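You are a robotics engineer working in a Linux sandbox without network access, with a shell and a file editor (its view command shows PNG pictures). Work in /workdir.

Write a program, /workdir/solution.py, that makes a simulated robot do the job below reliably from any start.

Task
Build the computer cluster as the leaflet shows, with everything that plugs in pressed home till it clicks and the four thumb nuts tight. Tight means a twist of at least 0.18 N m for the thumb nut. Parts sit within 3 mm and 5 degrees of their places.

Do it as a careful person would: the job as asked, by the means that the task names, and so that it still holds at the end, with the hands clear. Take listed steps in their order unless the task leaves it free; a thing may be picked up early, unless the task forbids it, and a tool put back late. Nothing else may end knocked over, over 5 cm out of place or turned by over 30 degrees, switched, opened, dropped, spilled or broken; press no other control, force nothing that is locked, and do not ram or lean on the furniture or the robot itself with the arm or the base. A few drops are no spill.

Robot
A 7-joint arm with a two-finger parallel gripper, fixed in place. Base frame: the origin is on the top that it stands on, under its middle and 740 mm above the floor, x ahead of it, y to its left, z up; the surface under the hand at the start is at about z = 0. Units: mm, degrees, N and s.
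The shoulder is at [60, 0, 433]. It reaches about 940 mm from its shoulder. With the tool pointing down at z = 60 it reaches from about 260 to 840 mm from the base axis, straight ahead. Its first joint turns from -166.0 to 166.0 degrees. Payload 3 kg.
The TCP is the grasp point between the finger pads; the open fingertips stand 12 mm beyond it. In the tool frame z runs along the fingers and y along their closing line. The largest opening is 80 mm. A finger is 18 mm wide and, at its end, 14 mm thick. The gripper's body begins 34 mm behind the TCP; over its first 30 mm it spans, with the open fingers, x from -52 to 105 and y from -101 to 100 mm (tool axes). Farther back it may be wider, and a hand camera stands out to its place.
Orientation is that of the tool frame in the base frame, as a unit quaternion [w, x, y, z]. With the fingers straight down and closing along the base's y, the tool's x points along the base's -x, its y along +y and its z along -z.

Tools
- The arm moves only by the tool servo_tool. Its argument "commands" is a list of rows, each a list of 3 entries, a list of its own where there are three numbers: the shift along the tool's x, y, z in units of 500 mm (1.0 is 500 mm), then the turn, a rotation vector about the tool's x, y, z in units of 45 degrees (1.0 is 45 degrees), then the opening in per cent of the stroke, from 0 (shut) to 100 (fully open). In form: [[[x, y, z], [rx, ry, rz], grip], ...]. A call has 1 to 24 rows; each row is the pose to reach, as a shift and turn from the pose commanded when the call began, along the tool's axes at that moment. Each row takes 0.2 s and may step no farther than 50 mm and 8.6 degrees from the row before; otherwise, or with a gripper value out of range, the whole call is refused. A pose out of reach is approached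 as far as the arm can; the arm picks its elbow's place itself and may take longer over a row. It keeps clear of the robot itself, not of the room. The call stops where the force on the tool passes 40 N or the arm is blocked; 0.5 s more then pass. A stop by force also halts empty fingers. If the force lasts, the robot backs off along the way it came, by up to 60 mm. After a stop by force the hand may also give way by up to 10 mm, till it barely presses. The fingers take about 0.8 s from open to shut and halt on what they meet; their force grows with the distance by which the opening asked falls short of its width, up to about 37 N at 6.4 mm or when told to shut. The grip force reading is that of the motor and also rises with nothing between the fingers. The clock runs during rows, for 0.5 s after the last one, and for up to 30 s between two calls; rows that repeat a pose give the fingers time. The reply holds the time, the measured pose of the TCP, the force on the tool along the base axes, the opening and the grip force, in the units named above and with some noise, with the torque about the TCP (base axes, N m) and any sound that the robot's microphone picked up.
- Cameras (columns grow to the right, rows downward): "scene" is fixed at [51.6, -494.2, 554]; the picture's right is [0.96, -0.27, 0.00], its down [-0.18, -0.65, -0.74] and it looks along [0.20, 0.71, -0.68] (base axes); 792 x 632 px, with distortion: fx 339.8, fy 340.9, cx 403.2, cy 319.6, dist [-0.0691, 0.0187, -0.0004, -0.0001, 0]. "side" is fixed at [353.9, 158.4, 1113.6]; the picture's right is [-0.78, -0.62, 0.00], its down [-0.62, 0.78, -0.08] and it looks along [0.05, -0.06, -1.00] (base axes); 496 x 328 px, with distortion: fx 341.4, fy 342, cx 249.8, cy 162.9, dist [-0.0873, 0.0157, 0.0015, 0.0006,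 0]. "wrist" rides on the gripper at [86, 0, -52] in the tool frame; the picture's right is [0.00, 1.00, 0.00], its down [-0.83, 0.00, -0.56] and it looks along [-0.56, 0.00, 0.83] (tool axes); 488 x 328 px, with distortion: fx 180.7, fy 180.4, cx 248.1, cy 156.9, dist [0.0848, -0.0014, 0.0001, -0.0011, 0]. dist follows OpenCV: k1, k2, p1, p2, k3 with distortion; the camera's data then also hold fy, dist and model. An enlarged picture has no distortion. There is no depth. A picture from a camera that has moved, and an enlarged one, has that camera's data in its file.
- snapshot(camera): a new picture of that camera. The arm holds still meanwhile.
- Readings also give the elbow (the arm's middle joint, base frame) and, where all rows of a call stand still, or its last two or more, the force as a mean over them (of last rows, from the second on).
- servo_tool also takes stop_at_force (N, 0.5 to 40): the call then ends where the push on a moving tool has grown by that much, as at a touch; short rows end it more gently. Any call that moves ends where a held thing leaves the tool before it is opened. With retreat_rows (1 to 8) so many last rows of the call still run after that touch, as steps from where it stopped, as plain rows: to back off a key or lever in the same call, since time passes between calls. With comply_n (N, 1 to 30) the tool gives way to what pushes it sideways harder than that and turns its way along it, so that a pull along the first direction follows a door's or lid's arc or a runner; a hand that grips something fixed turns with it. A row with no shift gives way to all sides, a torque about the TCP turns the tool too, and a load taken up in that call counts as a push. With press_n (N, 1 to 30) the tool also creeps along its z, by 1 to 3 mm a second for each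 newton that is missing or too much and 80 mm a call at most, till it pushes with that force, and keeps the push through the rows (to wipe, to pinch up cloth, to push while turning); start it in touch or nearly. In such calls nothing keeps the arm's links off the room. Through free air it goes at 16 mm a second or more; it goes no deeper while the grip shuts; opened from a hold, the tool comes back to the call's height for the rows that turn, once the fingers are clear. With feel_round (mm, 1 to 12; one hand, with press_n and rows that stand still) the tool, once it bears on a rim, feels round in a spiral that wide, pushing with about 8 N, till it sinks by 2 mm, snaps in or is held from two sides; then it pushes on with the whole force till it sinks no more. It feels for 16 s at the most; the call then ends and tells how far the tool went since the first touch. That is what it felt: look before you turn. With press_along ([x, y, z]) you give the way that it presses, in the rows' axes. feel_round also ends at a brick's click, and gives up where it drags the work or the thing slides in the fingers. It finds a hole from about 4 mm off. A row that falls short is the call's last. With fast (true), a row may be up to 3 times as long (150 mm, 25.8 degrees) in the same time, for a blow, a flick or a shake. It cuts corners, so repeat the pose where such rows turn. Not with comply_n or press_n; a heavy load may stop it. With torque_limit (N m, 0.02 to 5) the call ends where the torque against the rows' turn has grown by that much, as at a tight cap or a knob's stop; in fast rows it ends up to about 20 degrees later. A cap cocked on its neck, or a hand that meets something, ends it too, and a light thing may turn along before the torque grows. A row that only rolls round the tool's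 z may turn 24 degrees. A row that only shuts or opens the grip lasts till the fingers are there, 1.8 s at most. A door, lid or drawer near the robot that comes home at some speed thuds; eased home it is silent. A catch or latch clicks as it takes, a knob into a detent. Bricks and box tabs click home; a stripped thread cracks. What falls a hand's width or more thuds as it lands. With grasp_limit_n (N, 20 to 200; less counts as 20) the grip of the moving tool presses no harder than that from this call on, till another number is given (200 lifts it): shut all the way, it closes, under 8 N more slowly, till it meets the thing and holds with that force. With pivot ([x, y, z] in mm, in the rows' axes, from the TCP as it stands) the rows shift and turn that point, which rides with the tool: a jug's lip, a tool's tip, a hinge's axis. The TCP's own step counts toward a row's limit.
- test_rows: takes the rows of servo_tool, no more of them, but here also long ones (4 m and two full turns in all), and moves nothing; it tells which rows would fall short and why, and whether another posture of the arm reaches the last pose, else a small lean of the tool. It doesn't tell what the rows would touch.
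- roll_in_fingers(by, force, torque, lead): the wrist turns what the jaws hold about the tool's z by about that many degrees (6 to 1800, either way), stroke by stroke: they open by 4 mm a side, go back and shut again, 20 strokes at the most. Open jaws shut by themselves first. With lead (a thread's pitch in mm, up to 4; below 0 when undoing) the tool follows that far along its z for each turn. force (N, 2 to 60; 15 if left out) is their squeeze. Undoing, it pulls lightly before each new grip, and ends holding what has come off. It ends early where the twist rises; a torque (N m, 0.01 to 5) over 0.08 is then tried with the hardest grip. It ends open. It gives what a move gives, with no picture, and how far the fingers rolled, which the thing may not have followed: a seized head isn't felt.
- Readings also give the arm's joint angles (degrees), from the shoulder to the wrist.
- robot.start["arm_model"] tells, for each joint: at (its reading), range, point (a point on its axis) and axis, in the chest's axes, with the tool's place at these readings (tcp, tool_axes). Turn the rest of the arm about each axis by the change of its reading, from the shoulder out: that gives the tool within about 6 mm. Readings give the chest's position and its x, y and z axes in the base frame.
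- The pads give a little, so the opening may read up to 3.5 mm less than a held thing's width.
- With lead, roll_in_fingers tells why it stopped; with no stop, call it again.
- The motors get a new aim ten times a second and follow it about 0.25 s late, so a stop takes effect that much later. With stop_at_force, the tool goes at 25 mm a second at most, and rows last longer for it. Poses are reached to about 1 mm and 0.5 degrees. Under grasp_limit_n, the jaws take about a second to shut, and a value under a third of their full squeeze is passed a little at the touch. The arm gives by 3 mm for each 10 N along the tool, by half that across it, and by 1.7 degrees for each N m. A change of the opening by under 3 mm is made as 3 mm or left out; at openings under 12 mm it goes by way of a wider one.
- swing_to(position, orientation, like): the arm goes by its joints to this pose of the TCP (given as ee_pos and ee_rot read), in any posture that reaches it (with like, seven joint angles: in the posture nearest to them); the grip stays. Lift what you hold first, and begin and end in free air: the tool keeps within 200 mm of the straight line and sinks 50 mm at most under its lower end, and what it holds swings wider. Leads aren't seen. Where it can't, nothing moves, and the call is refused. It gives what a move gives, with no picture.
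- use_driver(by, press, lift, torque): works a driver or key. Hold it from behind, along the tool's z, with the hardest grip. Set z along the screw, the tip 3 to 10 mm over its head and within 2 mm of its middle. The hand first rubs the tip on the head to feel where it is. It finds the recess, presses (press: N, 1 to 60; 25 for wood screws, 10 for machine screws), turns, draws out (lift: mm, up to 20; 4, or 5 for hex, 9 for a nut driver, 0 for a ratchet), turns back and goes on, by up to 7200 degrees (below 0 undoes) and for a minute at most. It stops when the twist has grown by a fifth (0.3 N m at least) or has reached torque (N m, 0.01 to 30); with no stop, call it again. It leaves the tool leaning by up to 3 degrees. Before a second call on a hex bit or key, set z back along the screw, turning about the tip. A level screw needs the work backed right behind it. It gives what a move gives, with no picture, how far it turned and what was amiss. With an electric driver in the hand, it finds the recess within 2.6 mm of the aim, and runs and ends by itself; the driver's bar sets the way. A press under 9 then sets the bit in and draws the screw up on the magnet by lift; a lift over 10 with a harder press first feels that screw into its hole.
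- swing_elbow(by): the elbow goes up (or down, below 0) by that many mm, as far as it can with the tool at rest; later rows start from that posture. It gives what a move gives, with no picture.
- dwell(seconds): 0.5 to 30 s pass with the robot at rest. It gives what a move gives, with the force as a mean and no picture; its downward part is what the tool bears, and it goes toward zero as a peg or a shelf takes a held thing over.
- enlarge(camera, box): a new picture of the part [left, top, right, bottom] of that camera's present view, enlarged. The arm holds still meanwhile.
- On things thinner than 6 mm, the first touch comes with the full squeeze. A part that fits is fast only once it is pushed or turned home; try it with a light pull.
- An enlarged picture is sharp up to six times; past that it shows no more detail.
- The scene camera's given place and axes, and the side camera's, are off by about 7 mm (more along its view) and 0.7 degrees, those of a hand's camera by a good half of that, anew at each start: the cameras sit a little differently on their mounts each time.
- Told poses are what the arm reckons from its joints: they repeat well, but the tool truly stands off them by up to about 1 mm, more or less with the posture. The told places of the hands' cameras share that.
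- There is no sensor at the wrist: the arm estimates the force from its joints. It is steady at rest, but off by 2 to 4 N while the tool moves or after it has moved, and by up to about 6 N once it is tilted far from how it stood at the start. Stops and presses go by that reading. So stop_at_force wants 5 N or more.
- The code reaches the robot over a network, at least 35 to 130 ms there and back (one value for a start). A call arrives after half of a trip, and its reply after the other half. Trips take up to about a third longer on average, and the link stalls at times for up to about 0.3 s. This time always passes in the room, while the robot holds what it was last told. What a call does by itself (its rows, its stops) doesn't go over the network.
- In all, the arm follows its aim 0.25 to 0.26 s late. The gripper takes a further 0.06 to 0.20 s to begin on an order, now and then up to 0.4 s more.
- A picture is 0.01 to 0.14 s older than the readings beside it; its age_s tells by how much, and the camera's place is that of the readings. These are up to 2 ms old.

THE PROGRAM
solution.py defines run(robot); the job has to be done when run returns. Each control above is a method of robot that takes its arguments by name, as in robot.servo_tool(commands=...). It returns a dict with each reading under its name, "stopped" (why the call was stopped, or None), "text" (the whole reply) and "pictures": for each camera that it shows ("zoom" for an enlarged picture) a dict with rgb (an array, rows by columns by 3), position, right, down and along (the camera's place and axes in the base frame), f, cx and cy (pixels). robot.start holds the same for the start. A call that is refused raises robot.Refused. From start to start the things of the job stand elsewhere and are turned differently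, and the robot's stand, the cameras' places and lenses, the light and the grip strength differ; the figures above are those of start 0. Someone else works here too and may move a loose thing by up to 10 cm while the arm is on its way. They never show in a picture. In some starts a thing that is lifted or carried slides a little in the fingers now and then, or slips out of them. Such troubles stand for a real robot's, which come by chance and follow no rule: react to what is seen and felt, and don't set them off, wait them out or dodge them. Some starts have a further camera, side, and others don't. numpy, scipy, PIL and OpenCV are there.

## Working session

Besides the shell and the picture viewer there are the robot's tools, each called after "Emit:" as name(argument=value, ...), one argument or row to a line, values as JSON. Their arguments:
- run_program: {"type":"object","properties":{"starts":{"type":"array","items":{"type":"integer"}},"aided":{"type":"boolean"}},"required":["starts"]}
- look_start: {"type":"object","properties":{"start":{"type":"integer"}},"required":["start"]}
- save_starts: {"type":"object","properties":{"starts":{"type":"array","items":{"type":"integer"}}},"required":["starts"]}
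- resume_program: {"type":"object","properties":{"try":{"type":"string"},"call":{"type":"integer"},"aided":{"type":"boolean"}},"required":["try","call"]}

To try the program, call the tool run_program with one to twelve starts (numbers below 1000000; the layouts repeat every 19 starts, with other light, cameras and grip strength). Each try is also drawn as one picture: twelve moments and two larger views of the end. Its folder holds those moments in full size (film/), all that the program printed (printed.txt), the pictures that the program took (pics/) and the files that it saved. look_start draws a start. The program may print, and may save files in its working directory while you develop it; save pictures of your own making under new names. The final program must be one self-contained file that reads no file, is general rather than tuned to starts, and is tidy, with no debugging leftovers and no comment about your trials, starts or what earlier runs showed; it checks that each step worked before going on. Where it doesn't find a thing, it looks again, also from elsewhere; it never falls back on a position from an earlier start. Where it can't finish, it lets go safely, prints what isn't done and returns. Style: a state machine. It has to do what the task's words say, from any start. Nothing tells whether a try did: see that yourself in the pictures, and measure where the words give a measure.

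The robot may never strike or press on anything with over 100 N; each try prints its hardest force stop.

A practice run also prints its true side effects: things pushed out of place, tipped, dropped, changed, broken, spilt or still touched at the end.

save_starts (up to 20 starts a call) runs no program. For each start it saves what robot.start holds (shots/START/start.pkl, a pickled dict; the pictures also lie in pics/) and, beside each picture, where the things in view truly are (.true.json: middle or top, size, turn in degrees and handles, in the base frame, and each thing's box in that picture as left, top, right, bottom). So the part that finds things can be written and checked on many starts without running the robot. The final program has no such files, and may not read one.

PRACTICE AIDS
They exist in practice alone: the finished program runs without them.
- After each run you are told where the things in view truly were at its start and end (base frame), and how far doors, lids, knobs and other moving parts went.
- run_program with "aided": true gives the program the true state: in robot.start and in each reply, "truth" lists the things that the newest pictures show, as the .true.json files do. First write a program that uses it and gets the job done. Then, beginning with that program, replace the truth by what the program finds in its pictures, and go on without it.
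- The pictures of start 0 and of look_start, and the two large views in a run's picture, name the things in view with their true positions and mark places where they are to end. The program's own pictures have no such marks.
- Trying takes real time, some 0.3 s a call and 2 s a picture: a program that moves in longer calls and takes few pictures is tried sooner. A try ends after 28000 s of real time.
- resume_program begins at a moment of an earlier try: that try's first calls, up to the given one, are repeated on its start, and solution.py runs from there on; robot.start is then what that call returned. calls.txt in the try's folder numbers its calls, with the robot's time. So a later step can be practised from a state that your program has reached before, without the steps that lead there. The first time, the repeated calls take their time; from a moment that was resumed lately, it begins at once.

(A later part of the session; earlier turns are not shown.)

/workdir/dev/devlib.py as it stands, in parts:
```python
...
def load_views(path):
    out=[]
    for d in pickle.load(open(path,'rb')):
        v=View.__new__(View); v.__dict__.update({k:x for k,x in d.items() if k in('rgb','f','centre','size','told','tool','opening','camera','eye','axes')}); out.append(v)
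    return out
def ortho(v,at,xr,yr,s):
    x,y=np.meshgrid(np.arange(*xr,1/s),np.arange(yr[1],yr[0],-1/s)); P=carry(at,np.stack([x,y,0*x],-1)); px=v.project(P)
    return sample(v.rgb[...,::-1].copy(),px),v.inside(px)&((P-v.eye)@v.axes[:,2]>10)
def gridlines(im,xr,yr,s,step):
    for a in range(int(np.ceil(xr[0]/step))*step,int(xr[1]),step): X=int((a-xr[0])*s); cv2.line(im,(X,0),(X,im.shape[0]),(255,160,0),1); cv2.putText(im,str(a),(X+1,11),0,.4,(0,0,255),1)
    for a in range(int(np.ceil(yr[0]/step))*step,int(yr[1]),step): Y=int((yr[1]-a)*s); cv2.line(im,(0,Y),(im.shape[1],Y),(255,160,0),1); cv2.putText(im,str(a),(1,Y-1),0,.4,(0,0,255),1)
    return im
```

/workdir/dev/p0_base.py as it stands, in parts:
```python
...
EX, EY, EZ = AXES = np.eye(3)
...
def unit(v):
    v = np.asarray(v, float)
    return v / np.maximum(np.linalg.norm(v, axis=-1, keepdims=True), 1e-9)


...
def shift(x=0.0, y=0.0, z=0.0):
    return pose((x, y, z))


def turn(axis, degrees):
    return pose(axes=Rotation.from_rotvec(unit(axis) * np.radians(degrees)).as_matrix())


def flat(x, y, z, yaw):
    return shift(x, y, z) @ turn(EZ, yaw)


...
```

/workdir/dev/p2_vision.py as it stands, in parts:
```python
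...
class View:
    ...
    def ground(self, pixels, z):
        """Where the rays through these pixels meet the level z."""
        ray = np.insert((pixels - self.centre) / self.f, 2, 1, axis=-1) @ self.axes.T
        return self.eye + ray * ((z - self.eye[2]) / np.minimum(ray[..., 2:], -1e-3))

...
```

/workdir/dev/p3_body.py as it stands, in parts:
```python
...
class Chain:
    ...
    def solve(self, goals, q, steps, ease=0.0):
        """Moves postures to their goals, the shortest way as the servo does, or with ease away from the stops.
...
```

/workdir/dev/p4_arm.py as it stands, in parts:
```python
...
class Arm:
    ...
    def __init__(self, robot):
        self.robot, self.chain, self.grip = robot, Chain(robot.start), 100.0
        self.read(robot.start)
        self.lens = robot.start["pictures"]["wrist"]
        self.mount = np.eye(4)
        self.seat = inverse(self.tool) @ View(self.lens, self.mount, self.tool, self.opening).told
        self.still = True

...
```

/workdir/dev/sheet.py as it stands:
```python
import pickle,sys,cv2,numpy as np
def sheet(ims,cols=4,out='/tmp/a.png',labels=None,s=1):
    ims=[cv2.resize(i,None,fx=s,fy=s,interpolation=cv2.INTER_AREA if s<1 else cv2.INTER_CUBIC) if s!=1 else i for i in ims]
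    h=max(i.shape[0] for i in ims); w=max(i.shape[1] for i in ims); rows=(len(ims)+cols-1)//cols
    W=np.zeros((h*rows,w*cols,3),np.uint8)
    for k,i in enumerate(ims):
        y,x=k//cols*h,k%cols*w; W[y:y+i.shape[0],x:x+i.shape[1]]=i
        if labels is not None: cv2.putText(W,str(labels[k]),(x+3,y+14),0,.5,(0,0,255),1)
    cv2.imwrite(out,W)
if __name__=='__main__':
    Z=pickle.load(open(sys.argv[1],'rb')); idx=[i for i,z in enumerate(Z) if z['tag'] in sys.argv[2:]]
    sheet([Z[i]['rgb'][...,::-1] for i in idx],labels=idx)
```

View /tmp/a.png

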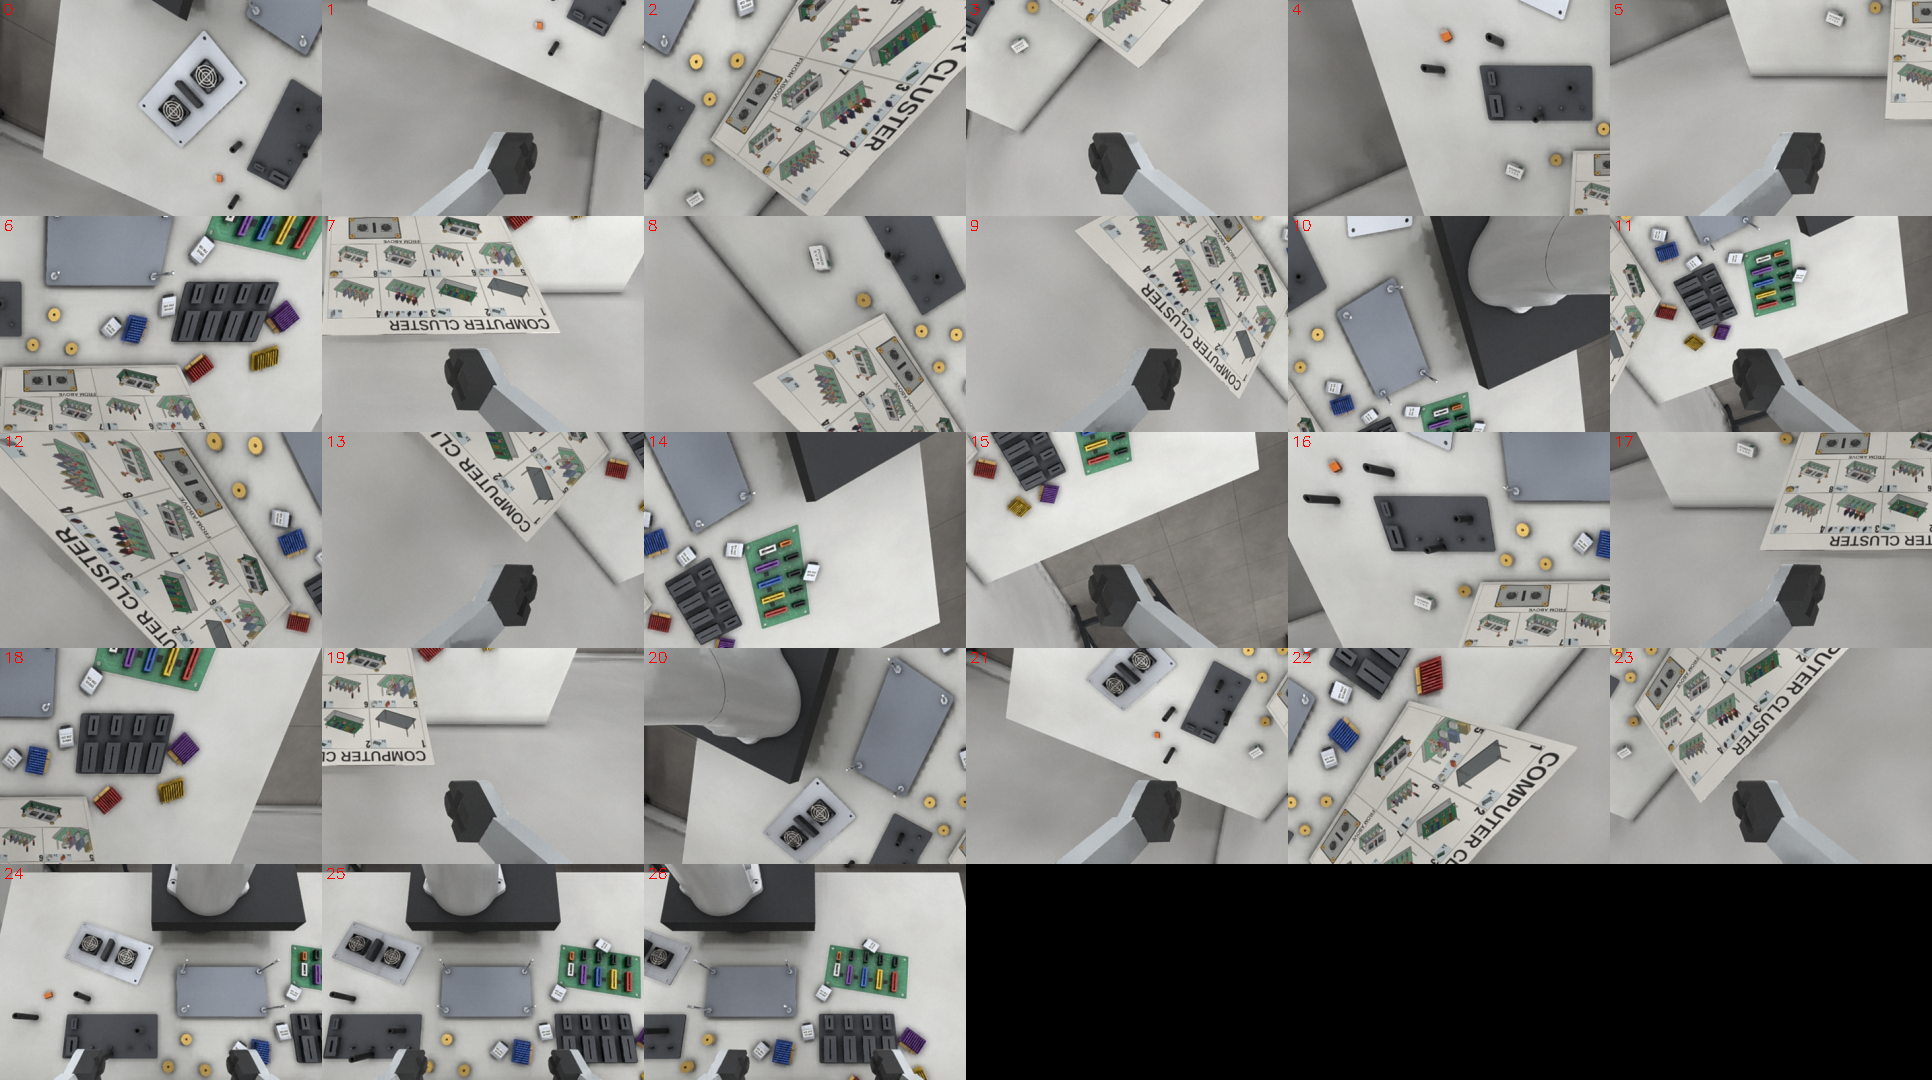

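View /tmp/b.png

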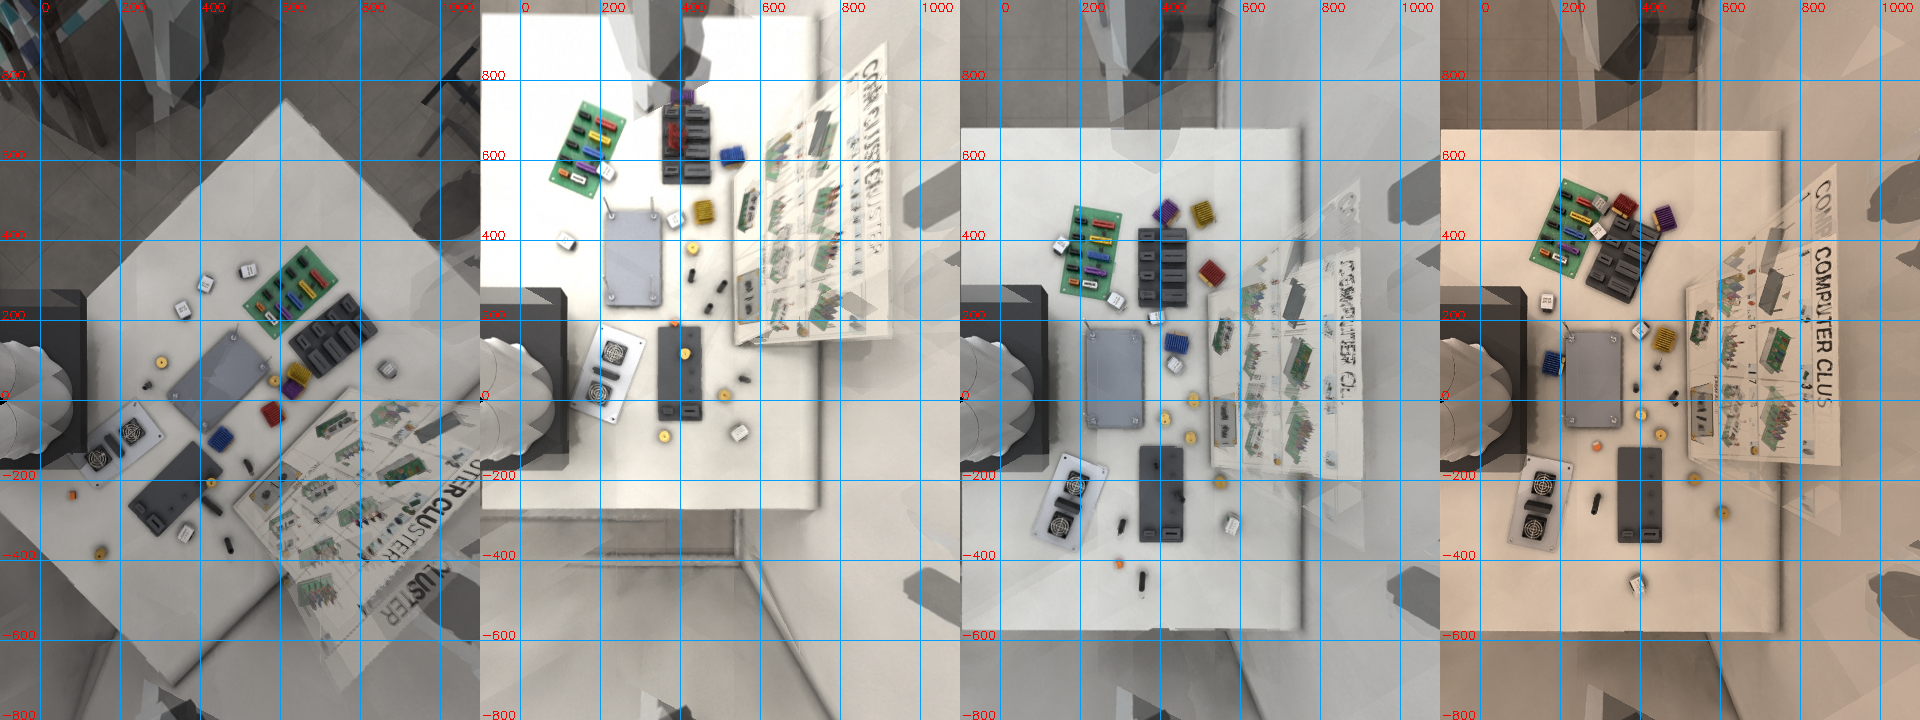

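```bash
cd /workdir/dev; cat > /tmp/t2.py <<'E'
import sys; sys.path.insert(0,'/workdir/dev')
from devlib import *
ims=[]
for st in (0,9):
    V=load_views(f'/workdir/runs/007_start{st}/wide.pkl'); xr,yr=(-50,250),(-250,350)
    for i in (24,26,10,20):
        ims.append(gridlines(cv2.convertScaleAbs(ortho(V[i],shift(z=100),xr,yr,1.5)[0],alpha=2),xr,yr,1.5,50))
sheet(ims,4)
V=load_views(f'/workdir/runs/007_start9/wide.pkl')
ims=[gridlines(cv2.resize(V[i].rgb[...,::-1],None,fx=2,fy=2),(0,488),(-328,0),2,50) for i in (2,12,9,22)]
sheet(ims,2,out='/tmp/b.png')
E
python3 /tmp/t2.py 2>/dev/null
```

```text
(no output)
```

View /tmp/a.png

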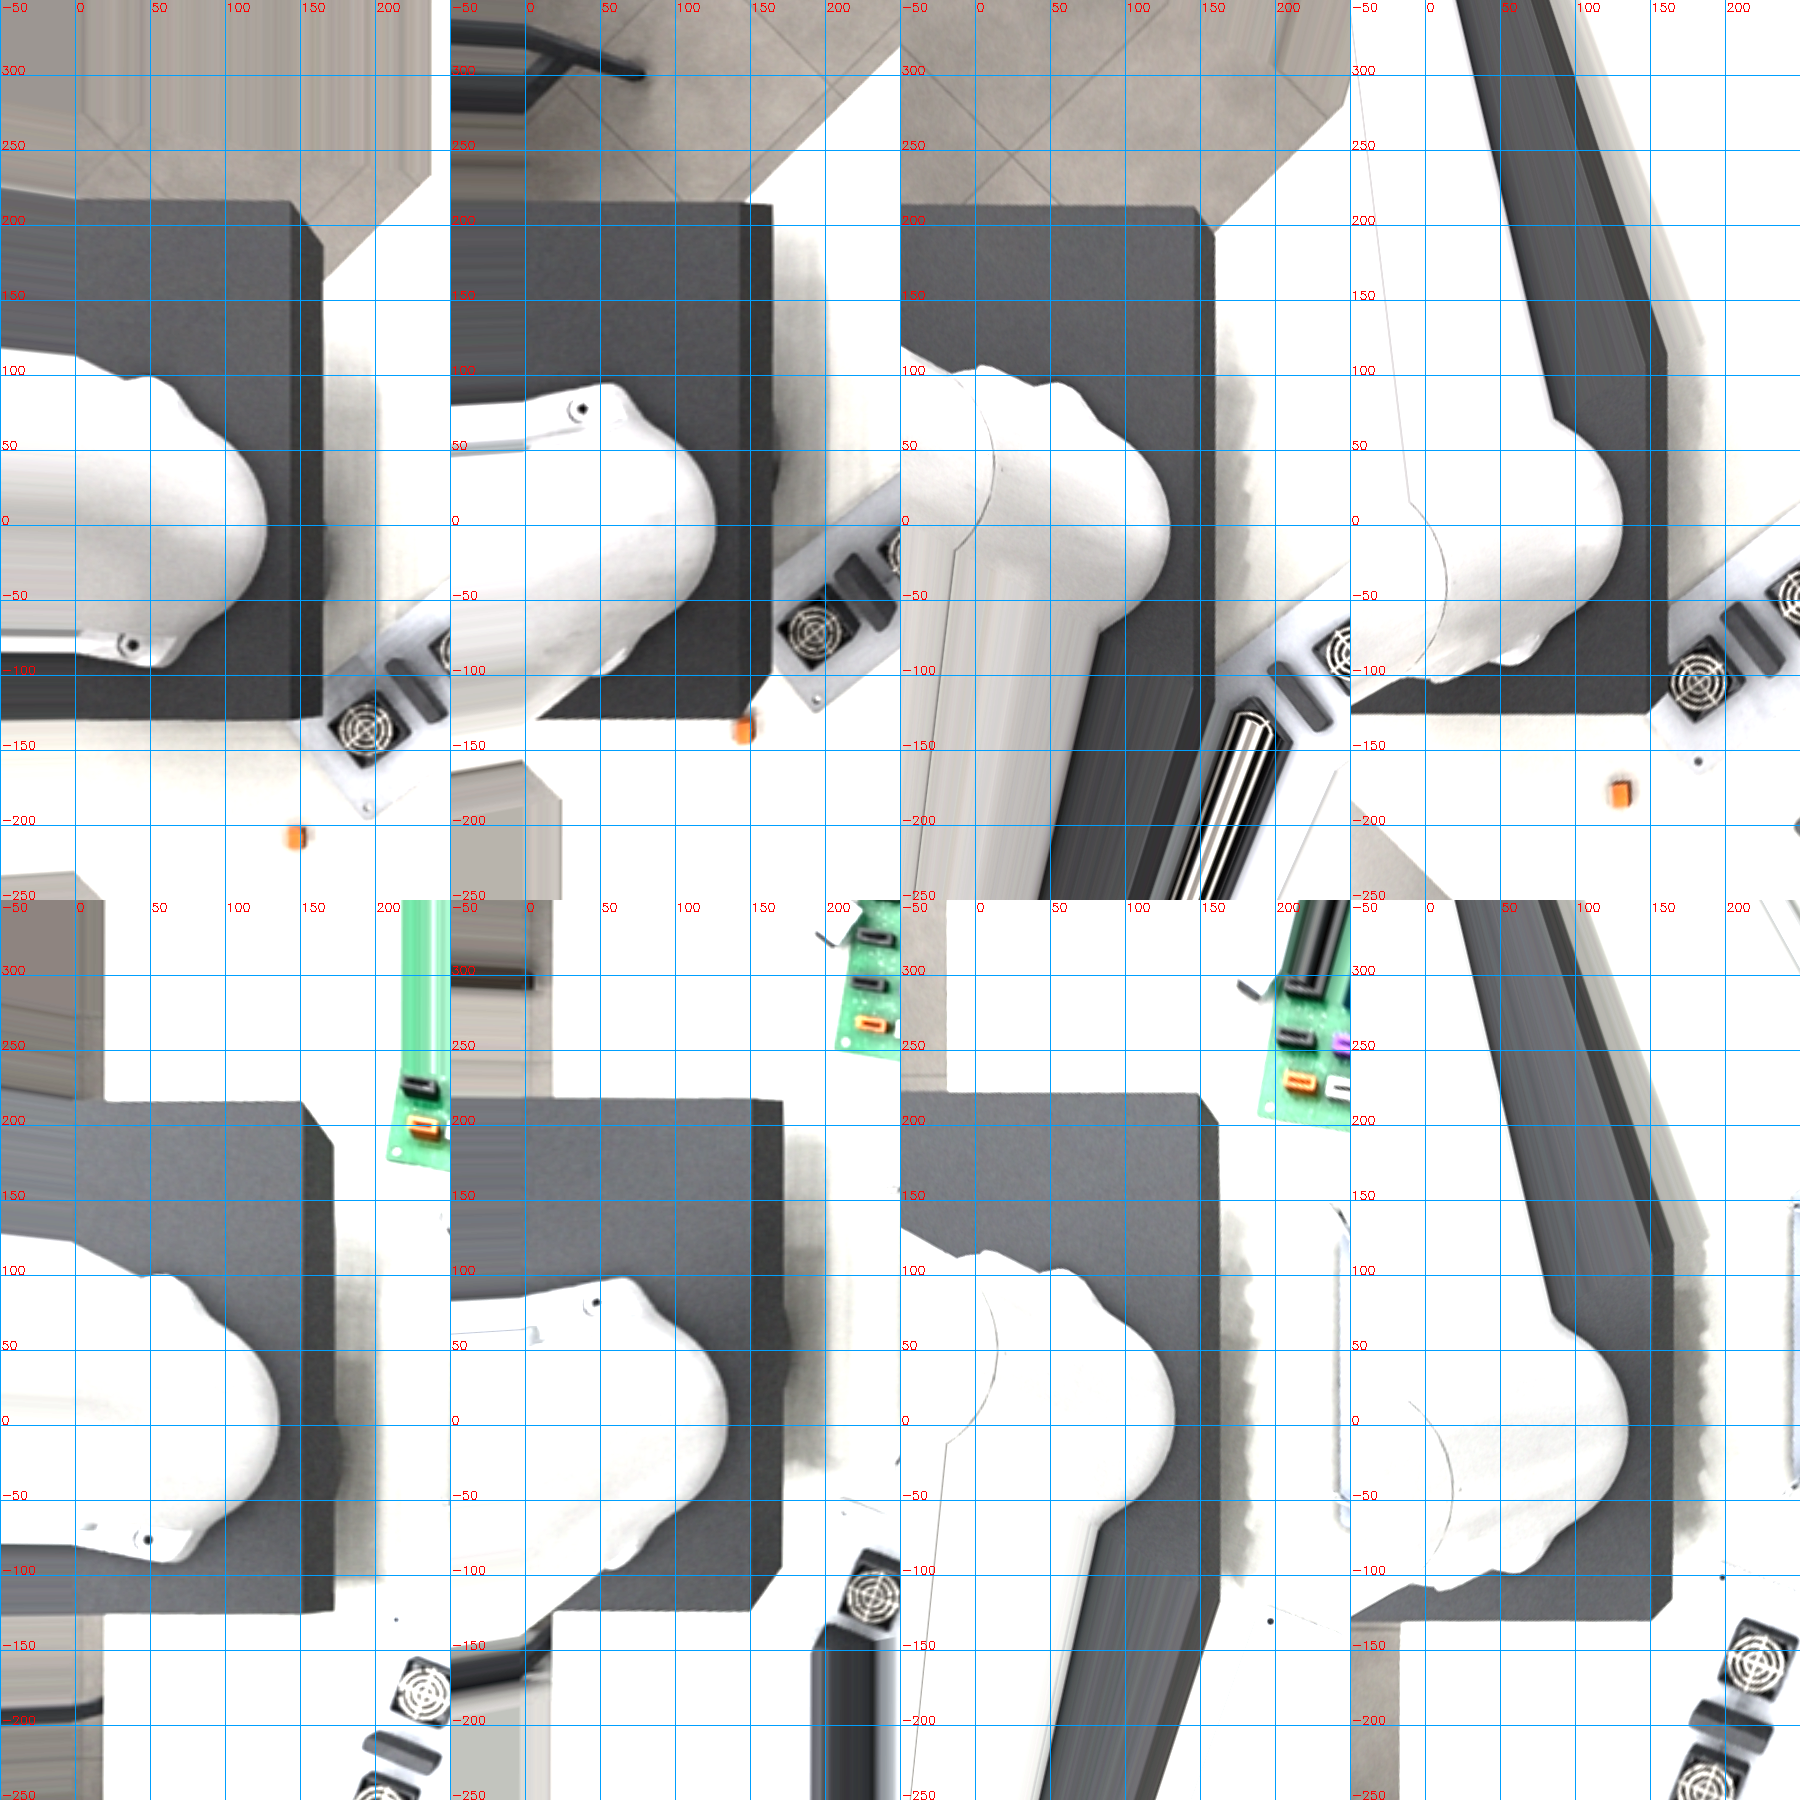

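View /tmp/b.png

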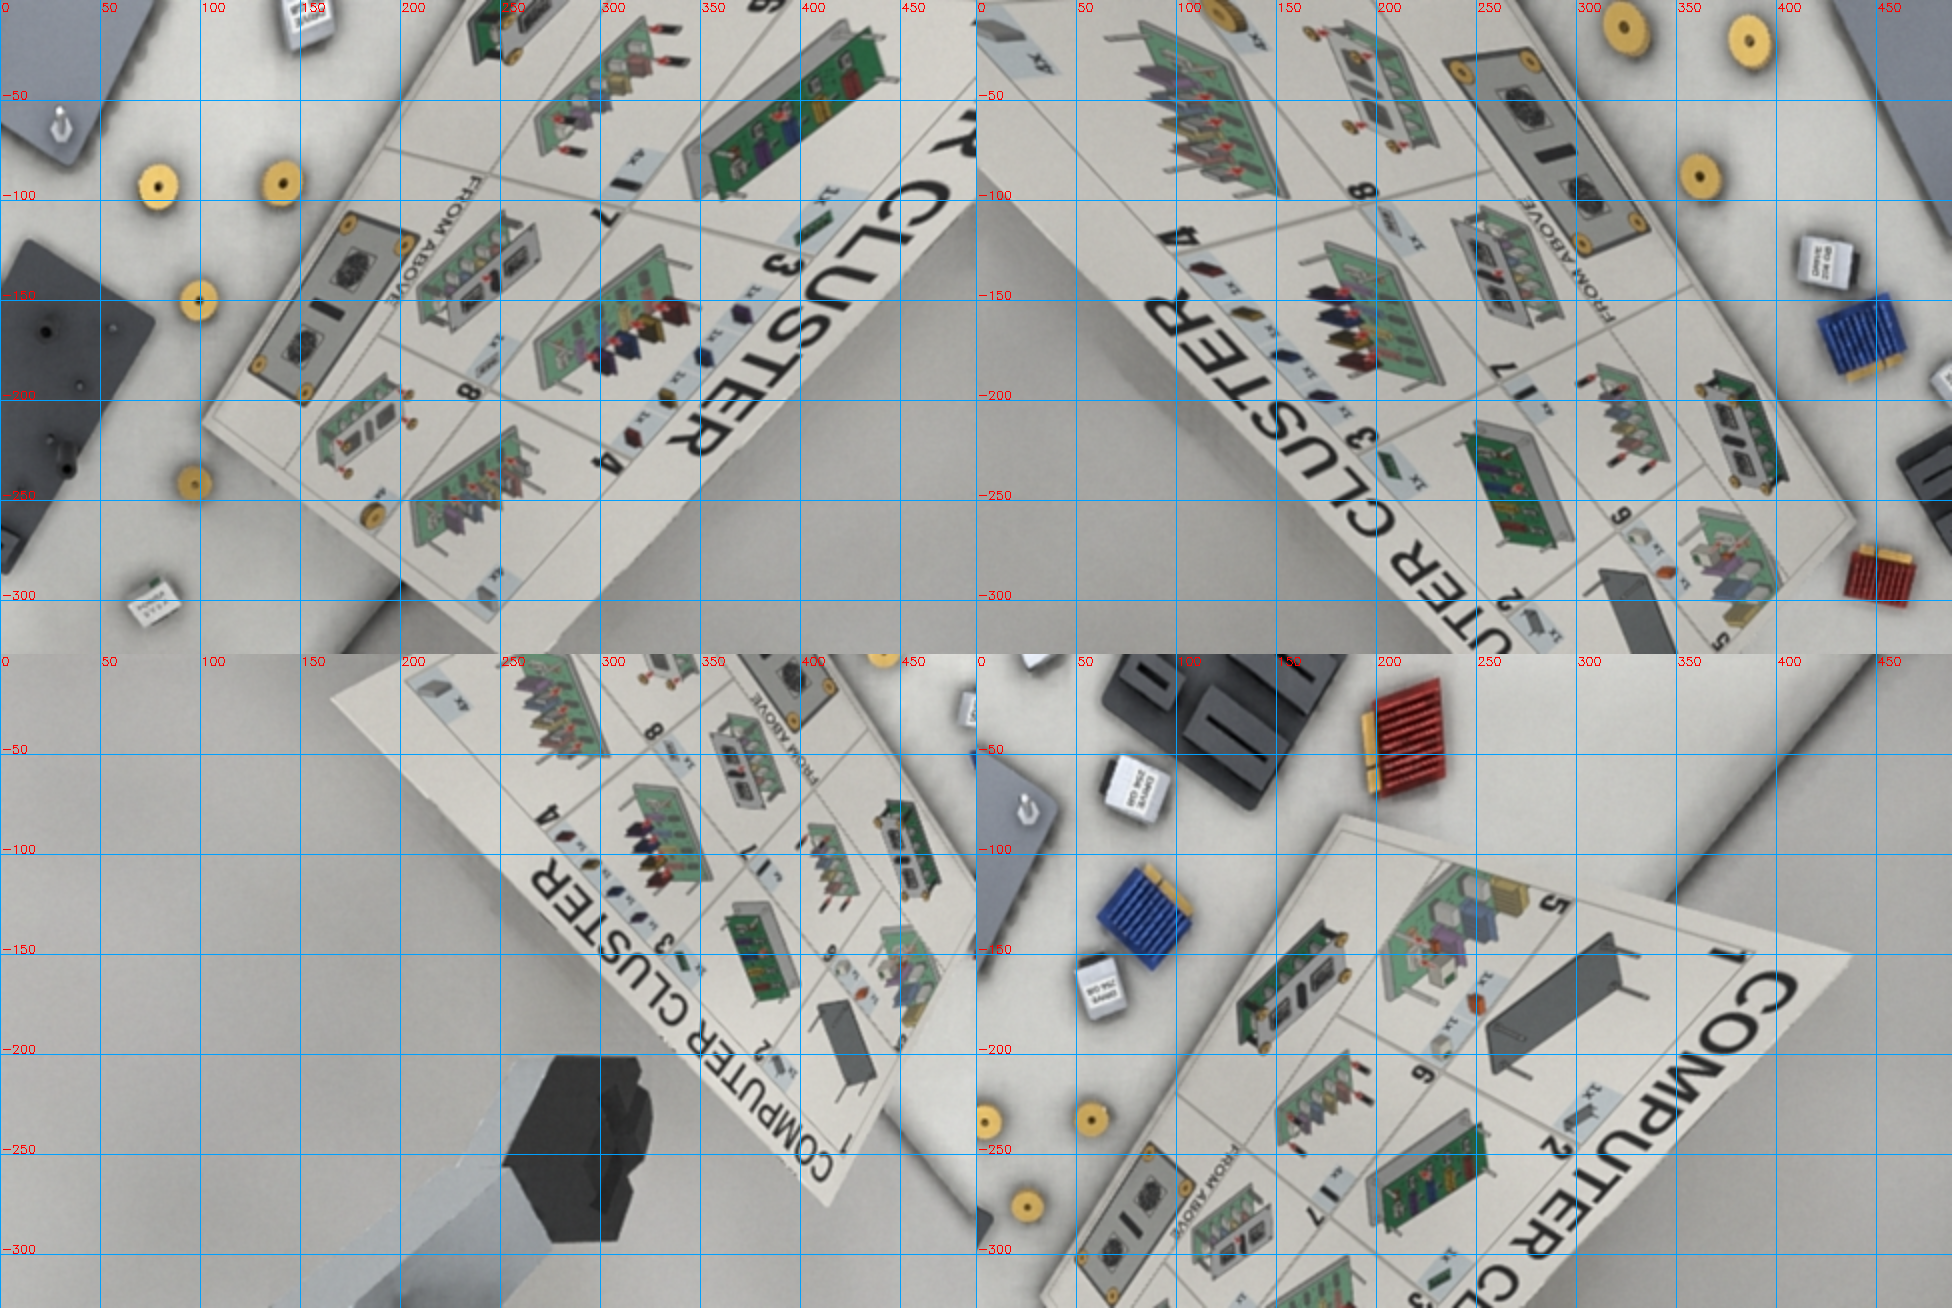

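```bash
cd /workdir/dev; cat > /tmp/t2.py <<'E'
import sys; sys.path.insert(0,'/workdir/dev')
from devlib import *
from scipy.optimize import minimize
V=load_views(f'/workdir/runs/007_start9/wide.pkl')
def tri(obs):
    A=np.zeros((3,3));b=np.zeros(3)
    for i,px in obs:
        v=V[i]; d=unit(v.ground(np.array(px,float),0)-v.eye); P=np.eye(3)-np.outer(d,d); A+=P; b+=P@v.eye
    return np.linalg.solve(A,b)
print(tri([(9,(414,276)),(22,(439,150))]),tri([(12,(440,261)),(22,(183,80))]),tri([(2,(124,182)),(12,(243,36))]),tri([(2,(187,258)),(12,(122,6))]))
def plane(p): return flat(p[0],35,0,p[1])@turn(EX,p[2])
ims=[]
for st,p0 in((9,[525,-90,58]),):
    def cost(p):
        A=[ortho(V[i],plane(p),(-200,200),(20,320),.5) for i in (2,12,9,22,7,17)]
        G=np.array([np.where(m,cv2.GaussianBlur(a.astype('f').mean(2),(0,0),1.5)-cv2.GaussianBlur(a.astype('f').mean(2),(0,0),8),np.nan) for a,m in A]); n=np.isfinite(G).sum(0)
        return np.nanvar(G,0)[n>1].mean()/np.nanvar(G)
    best=min(([x,-90,t] for x in (515,525,535) for t in (45,50,55,60,65)),key=cost)
    r=minimize(cost,best,method='Nelder-Mead',options=dict(xatol=.1,fatol=1e-3)); print(r.x,r.fun)
    xr,yr=(-260,260),(-30,400)
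    for ids in ((12,22,13,23,18),(2,3,8,6,9)):
        A=[ortho(V[i],plane(r.x),xr,yr,1.8) for i in ids]; M=A[-1][0]
        for a,m in A[::-1]: M[m]=a[m]
        ims.append(gridlines(M,xr,yr,1.8,50))
sheet(ims,2)
E
python3 /tmp/t2.py 2>/dev/null
```

```text
[657.34 250.79 277.97] [377.5  107.51 611.74] [ 542.37 -107.11   45.97] [ 617.99 -145.31  140.77]
[515.78 -86.67  59.11] 0.19086402654647827
```

View /tmp/a.png

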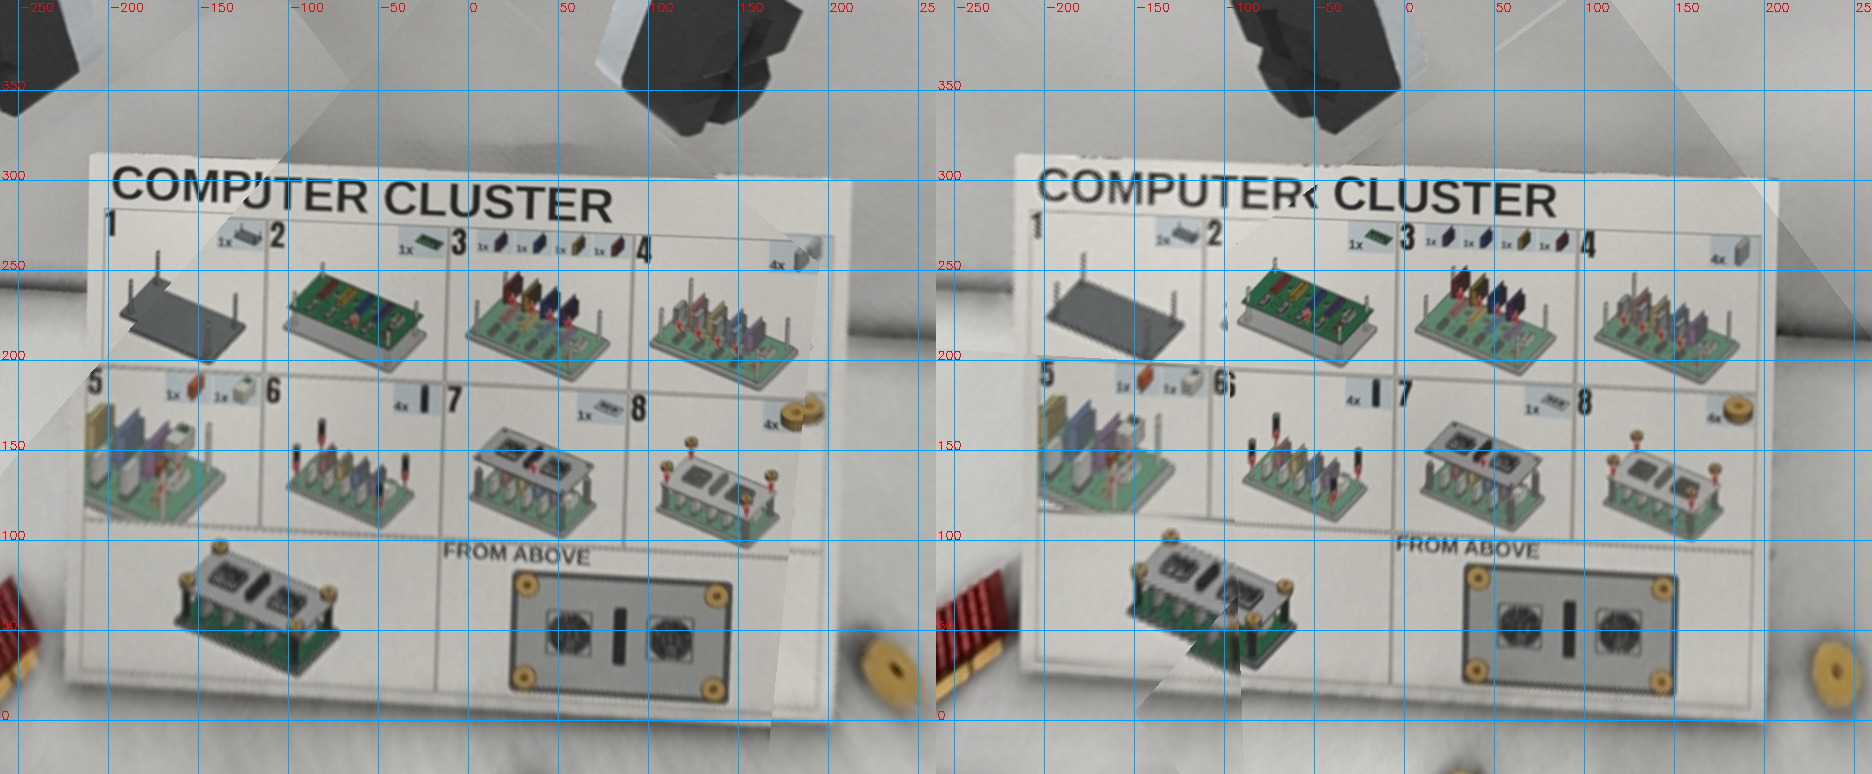

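```bash
cd /workdir/dev; cat > /tmp/t2.py <<'E'
import sys; sys.path.insert(0,'/workdir/dev')
from devlib import *
import json,glob
ims=[]
def panel(rgbs,white,label):
    P=np.zeros((330,640,3),'u1')+90
    for rgb in rgbs:
        c=(rgb.reshape(-1,3).astype('f')+2)/white; hsv=cv2.cvtColor(c[None].astype('f'),cv2.COLOR_RGB2HSV)[0]
        k=(hsv[:,1]>.15)&(hsv[:,2]>.08); h=(hsv[k,0]+30)%360
        P[(329-hsv[k,1]*329).astype(int),(h*639/360).astype(int)]=np.clip(c[k][:,::-1]*200,0,255)
    for h in range(0,330,30): x=int((h+30)*639/360); cv2.line(P,(x,320),(x,329),(255,255,255)); cv2.putText(P,str(h),(x-8,315),0,.35,(255,255,255))
    for s in (.25,.5,.75): cv2.line(P,(0,int(329-s*329)),(639,int(329-s*329)),(130,130,130))
    cv2.putText(P,label,(300,14),0,.5,(255,255,255)); ims.append(P)
for st in (0,3,9,13):
    V=load_views(f'/workdir/runs/007_start{st}/wide.pkl')[24:]
    px=np.vstack([v.rgb[:230].reshape(-1,3) for v in V]).astype('f'); l=px.mean(1); lo,hi=np.percentile(l,[55,85]); w=np.median(px[(l>=lo)&(l<=hi)],0)
    panel([v.rgb for v in V],w,f'{st} {w}')
for st in (4,6,11,12,15):
    rgb=pickle.load(open(f'/workdir/shots/{st}/start.pkl','rb'))['pictures']['wrist']['rgb'][:100]
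    px=rgb.reshape(-1,3).astype('f'); l=px.mean(1); lo,hi=np.percentile(l,[55,85]); w=np.median(px[(l>=lo)&(l<=hi)],0); panel([rgb],w,f'{st} {w}')
Z=pickle.load(open('/workdir/runs/006_start8/pics.pkl','rb'))
for ids in ([2,6,10,14],[36,37,38,39,42,43],[48,49,50,51,73,74,75,76]): panel([Z[i]['rgb'] for i in ids],np.array([195,195,185.]),str(ids))
sheet(ims,3)
E
python3 /tmp/t2.py
```

```text
(no output)
```

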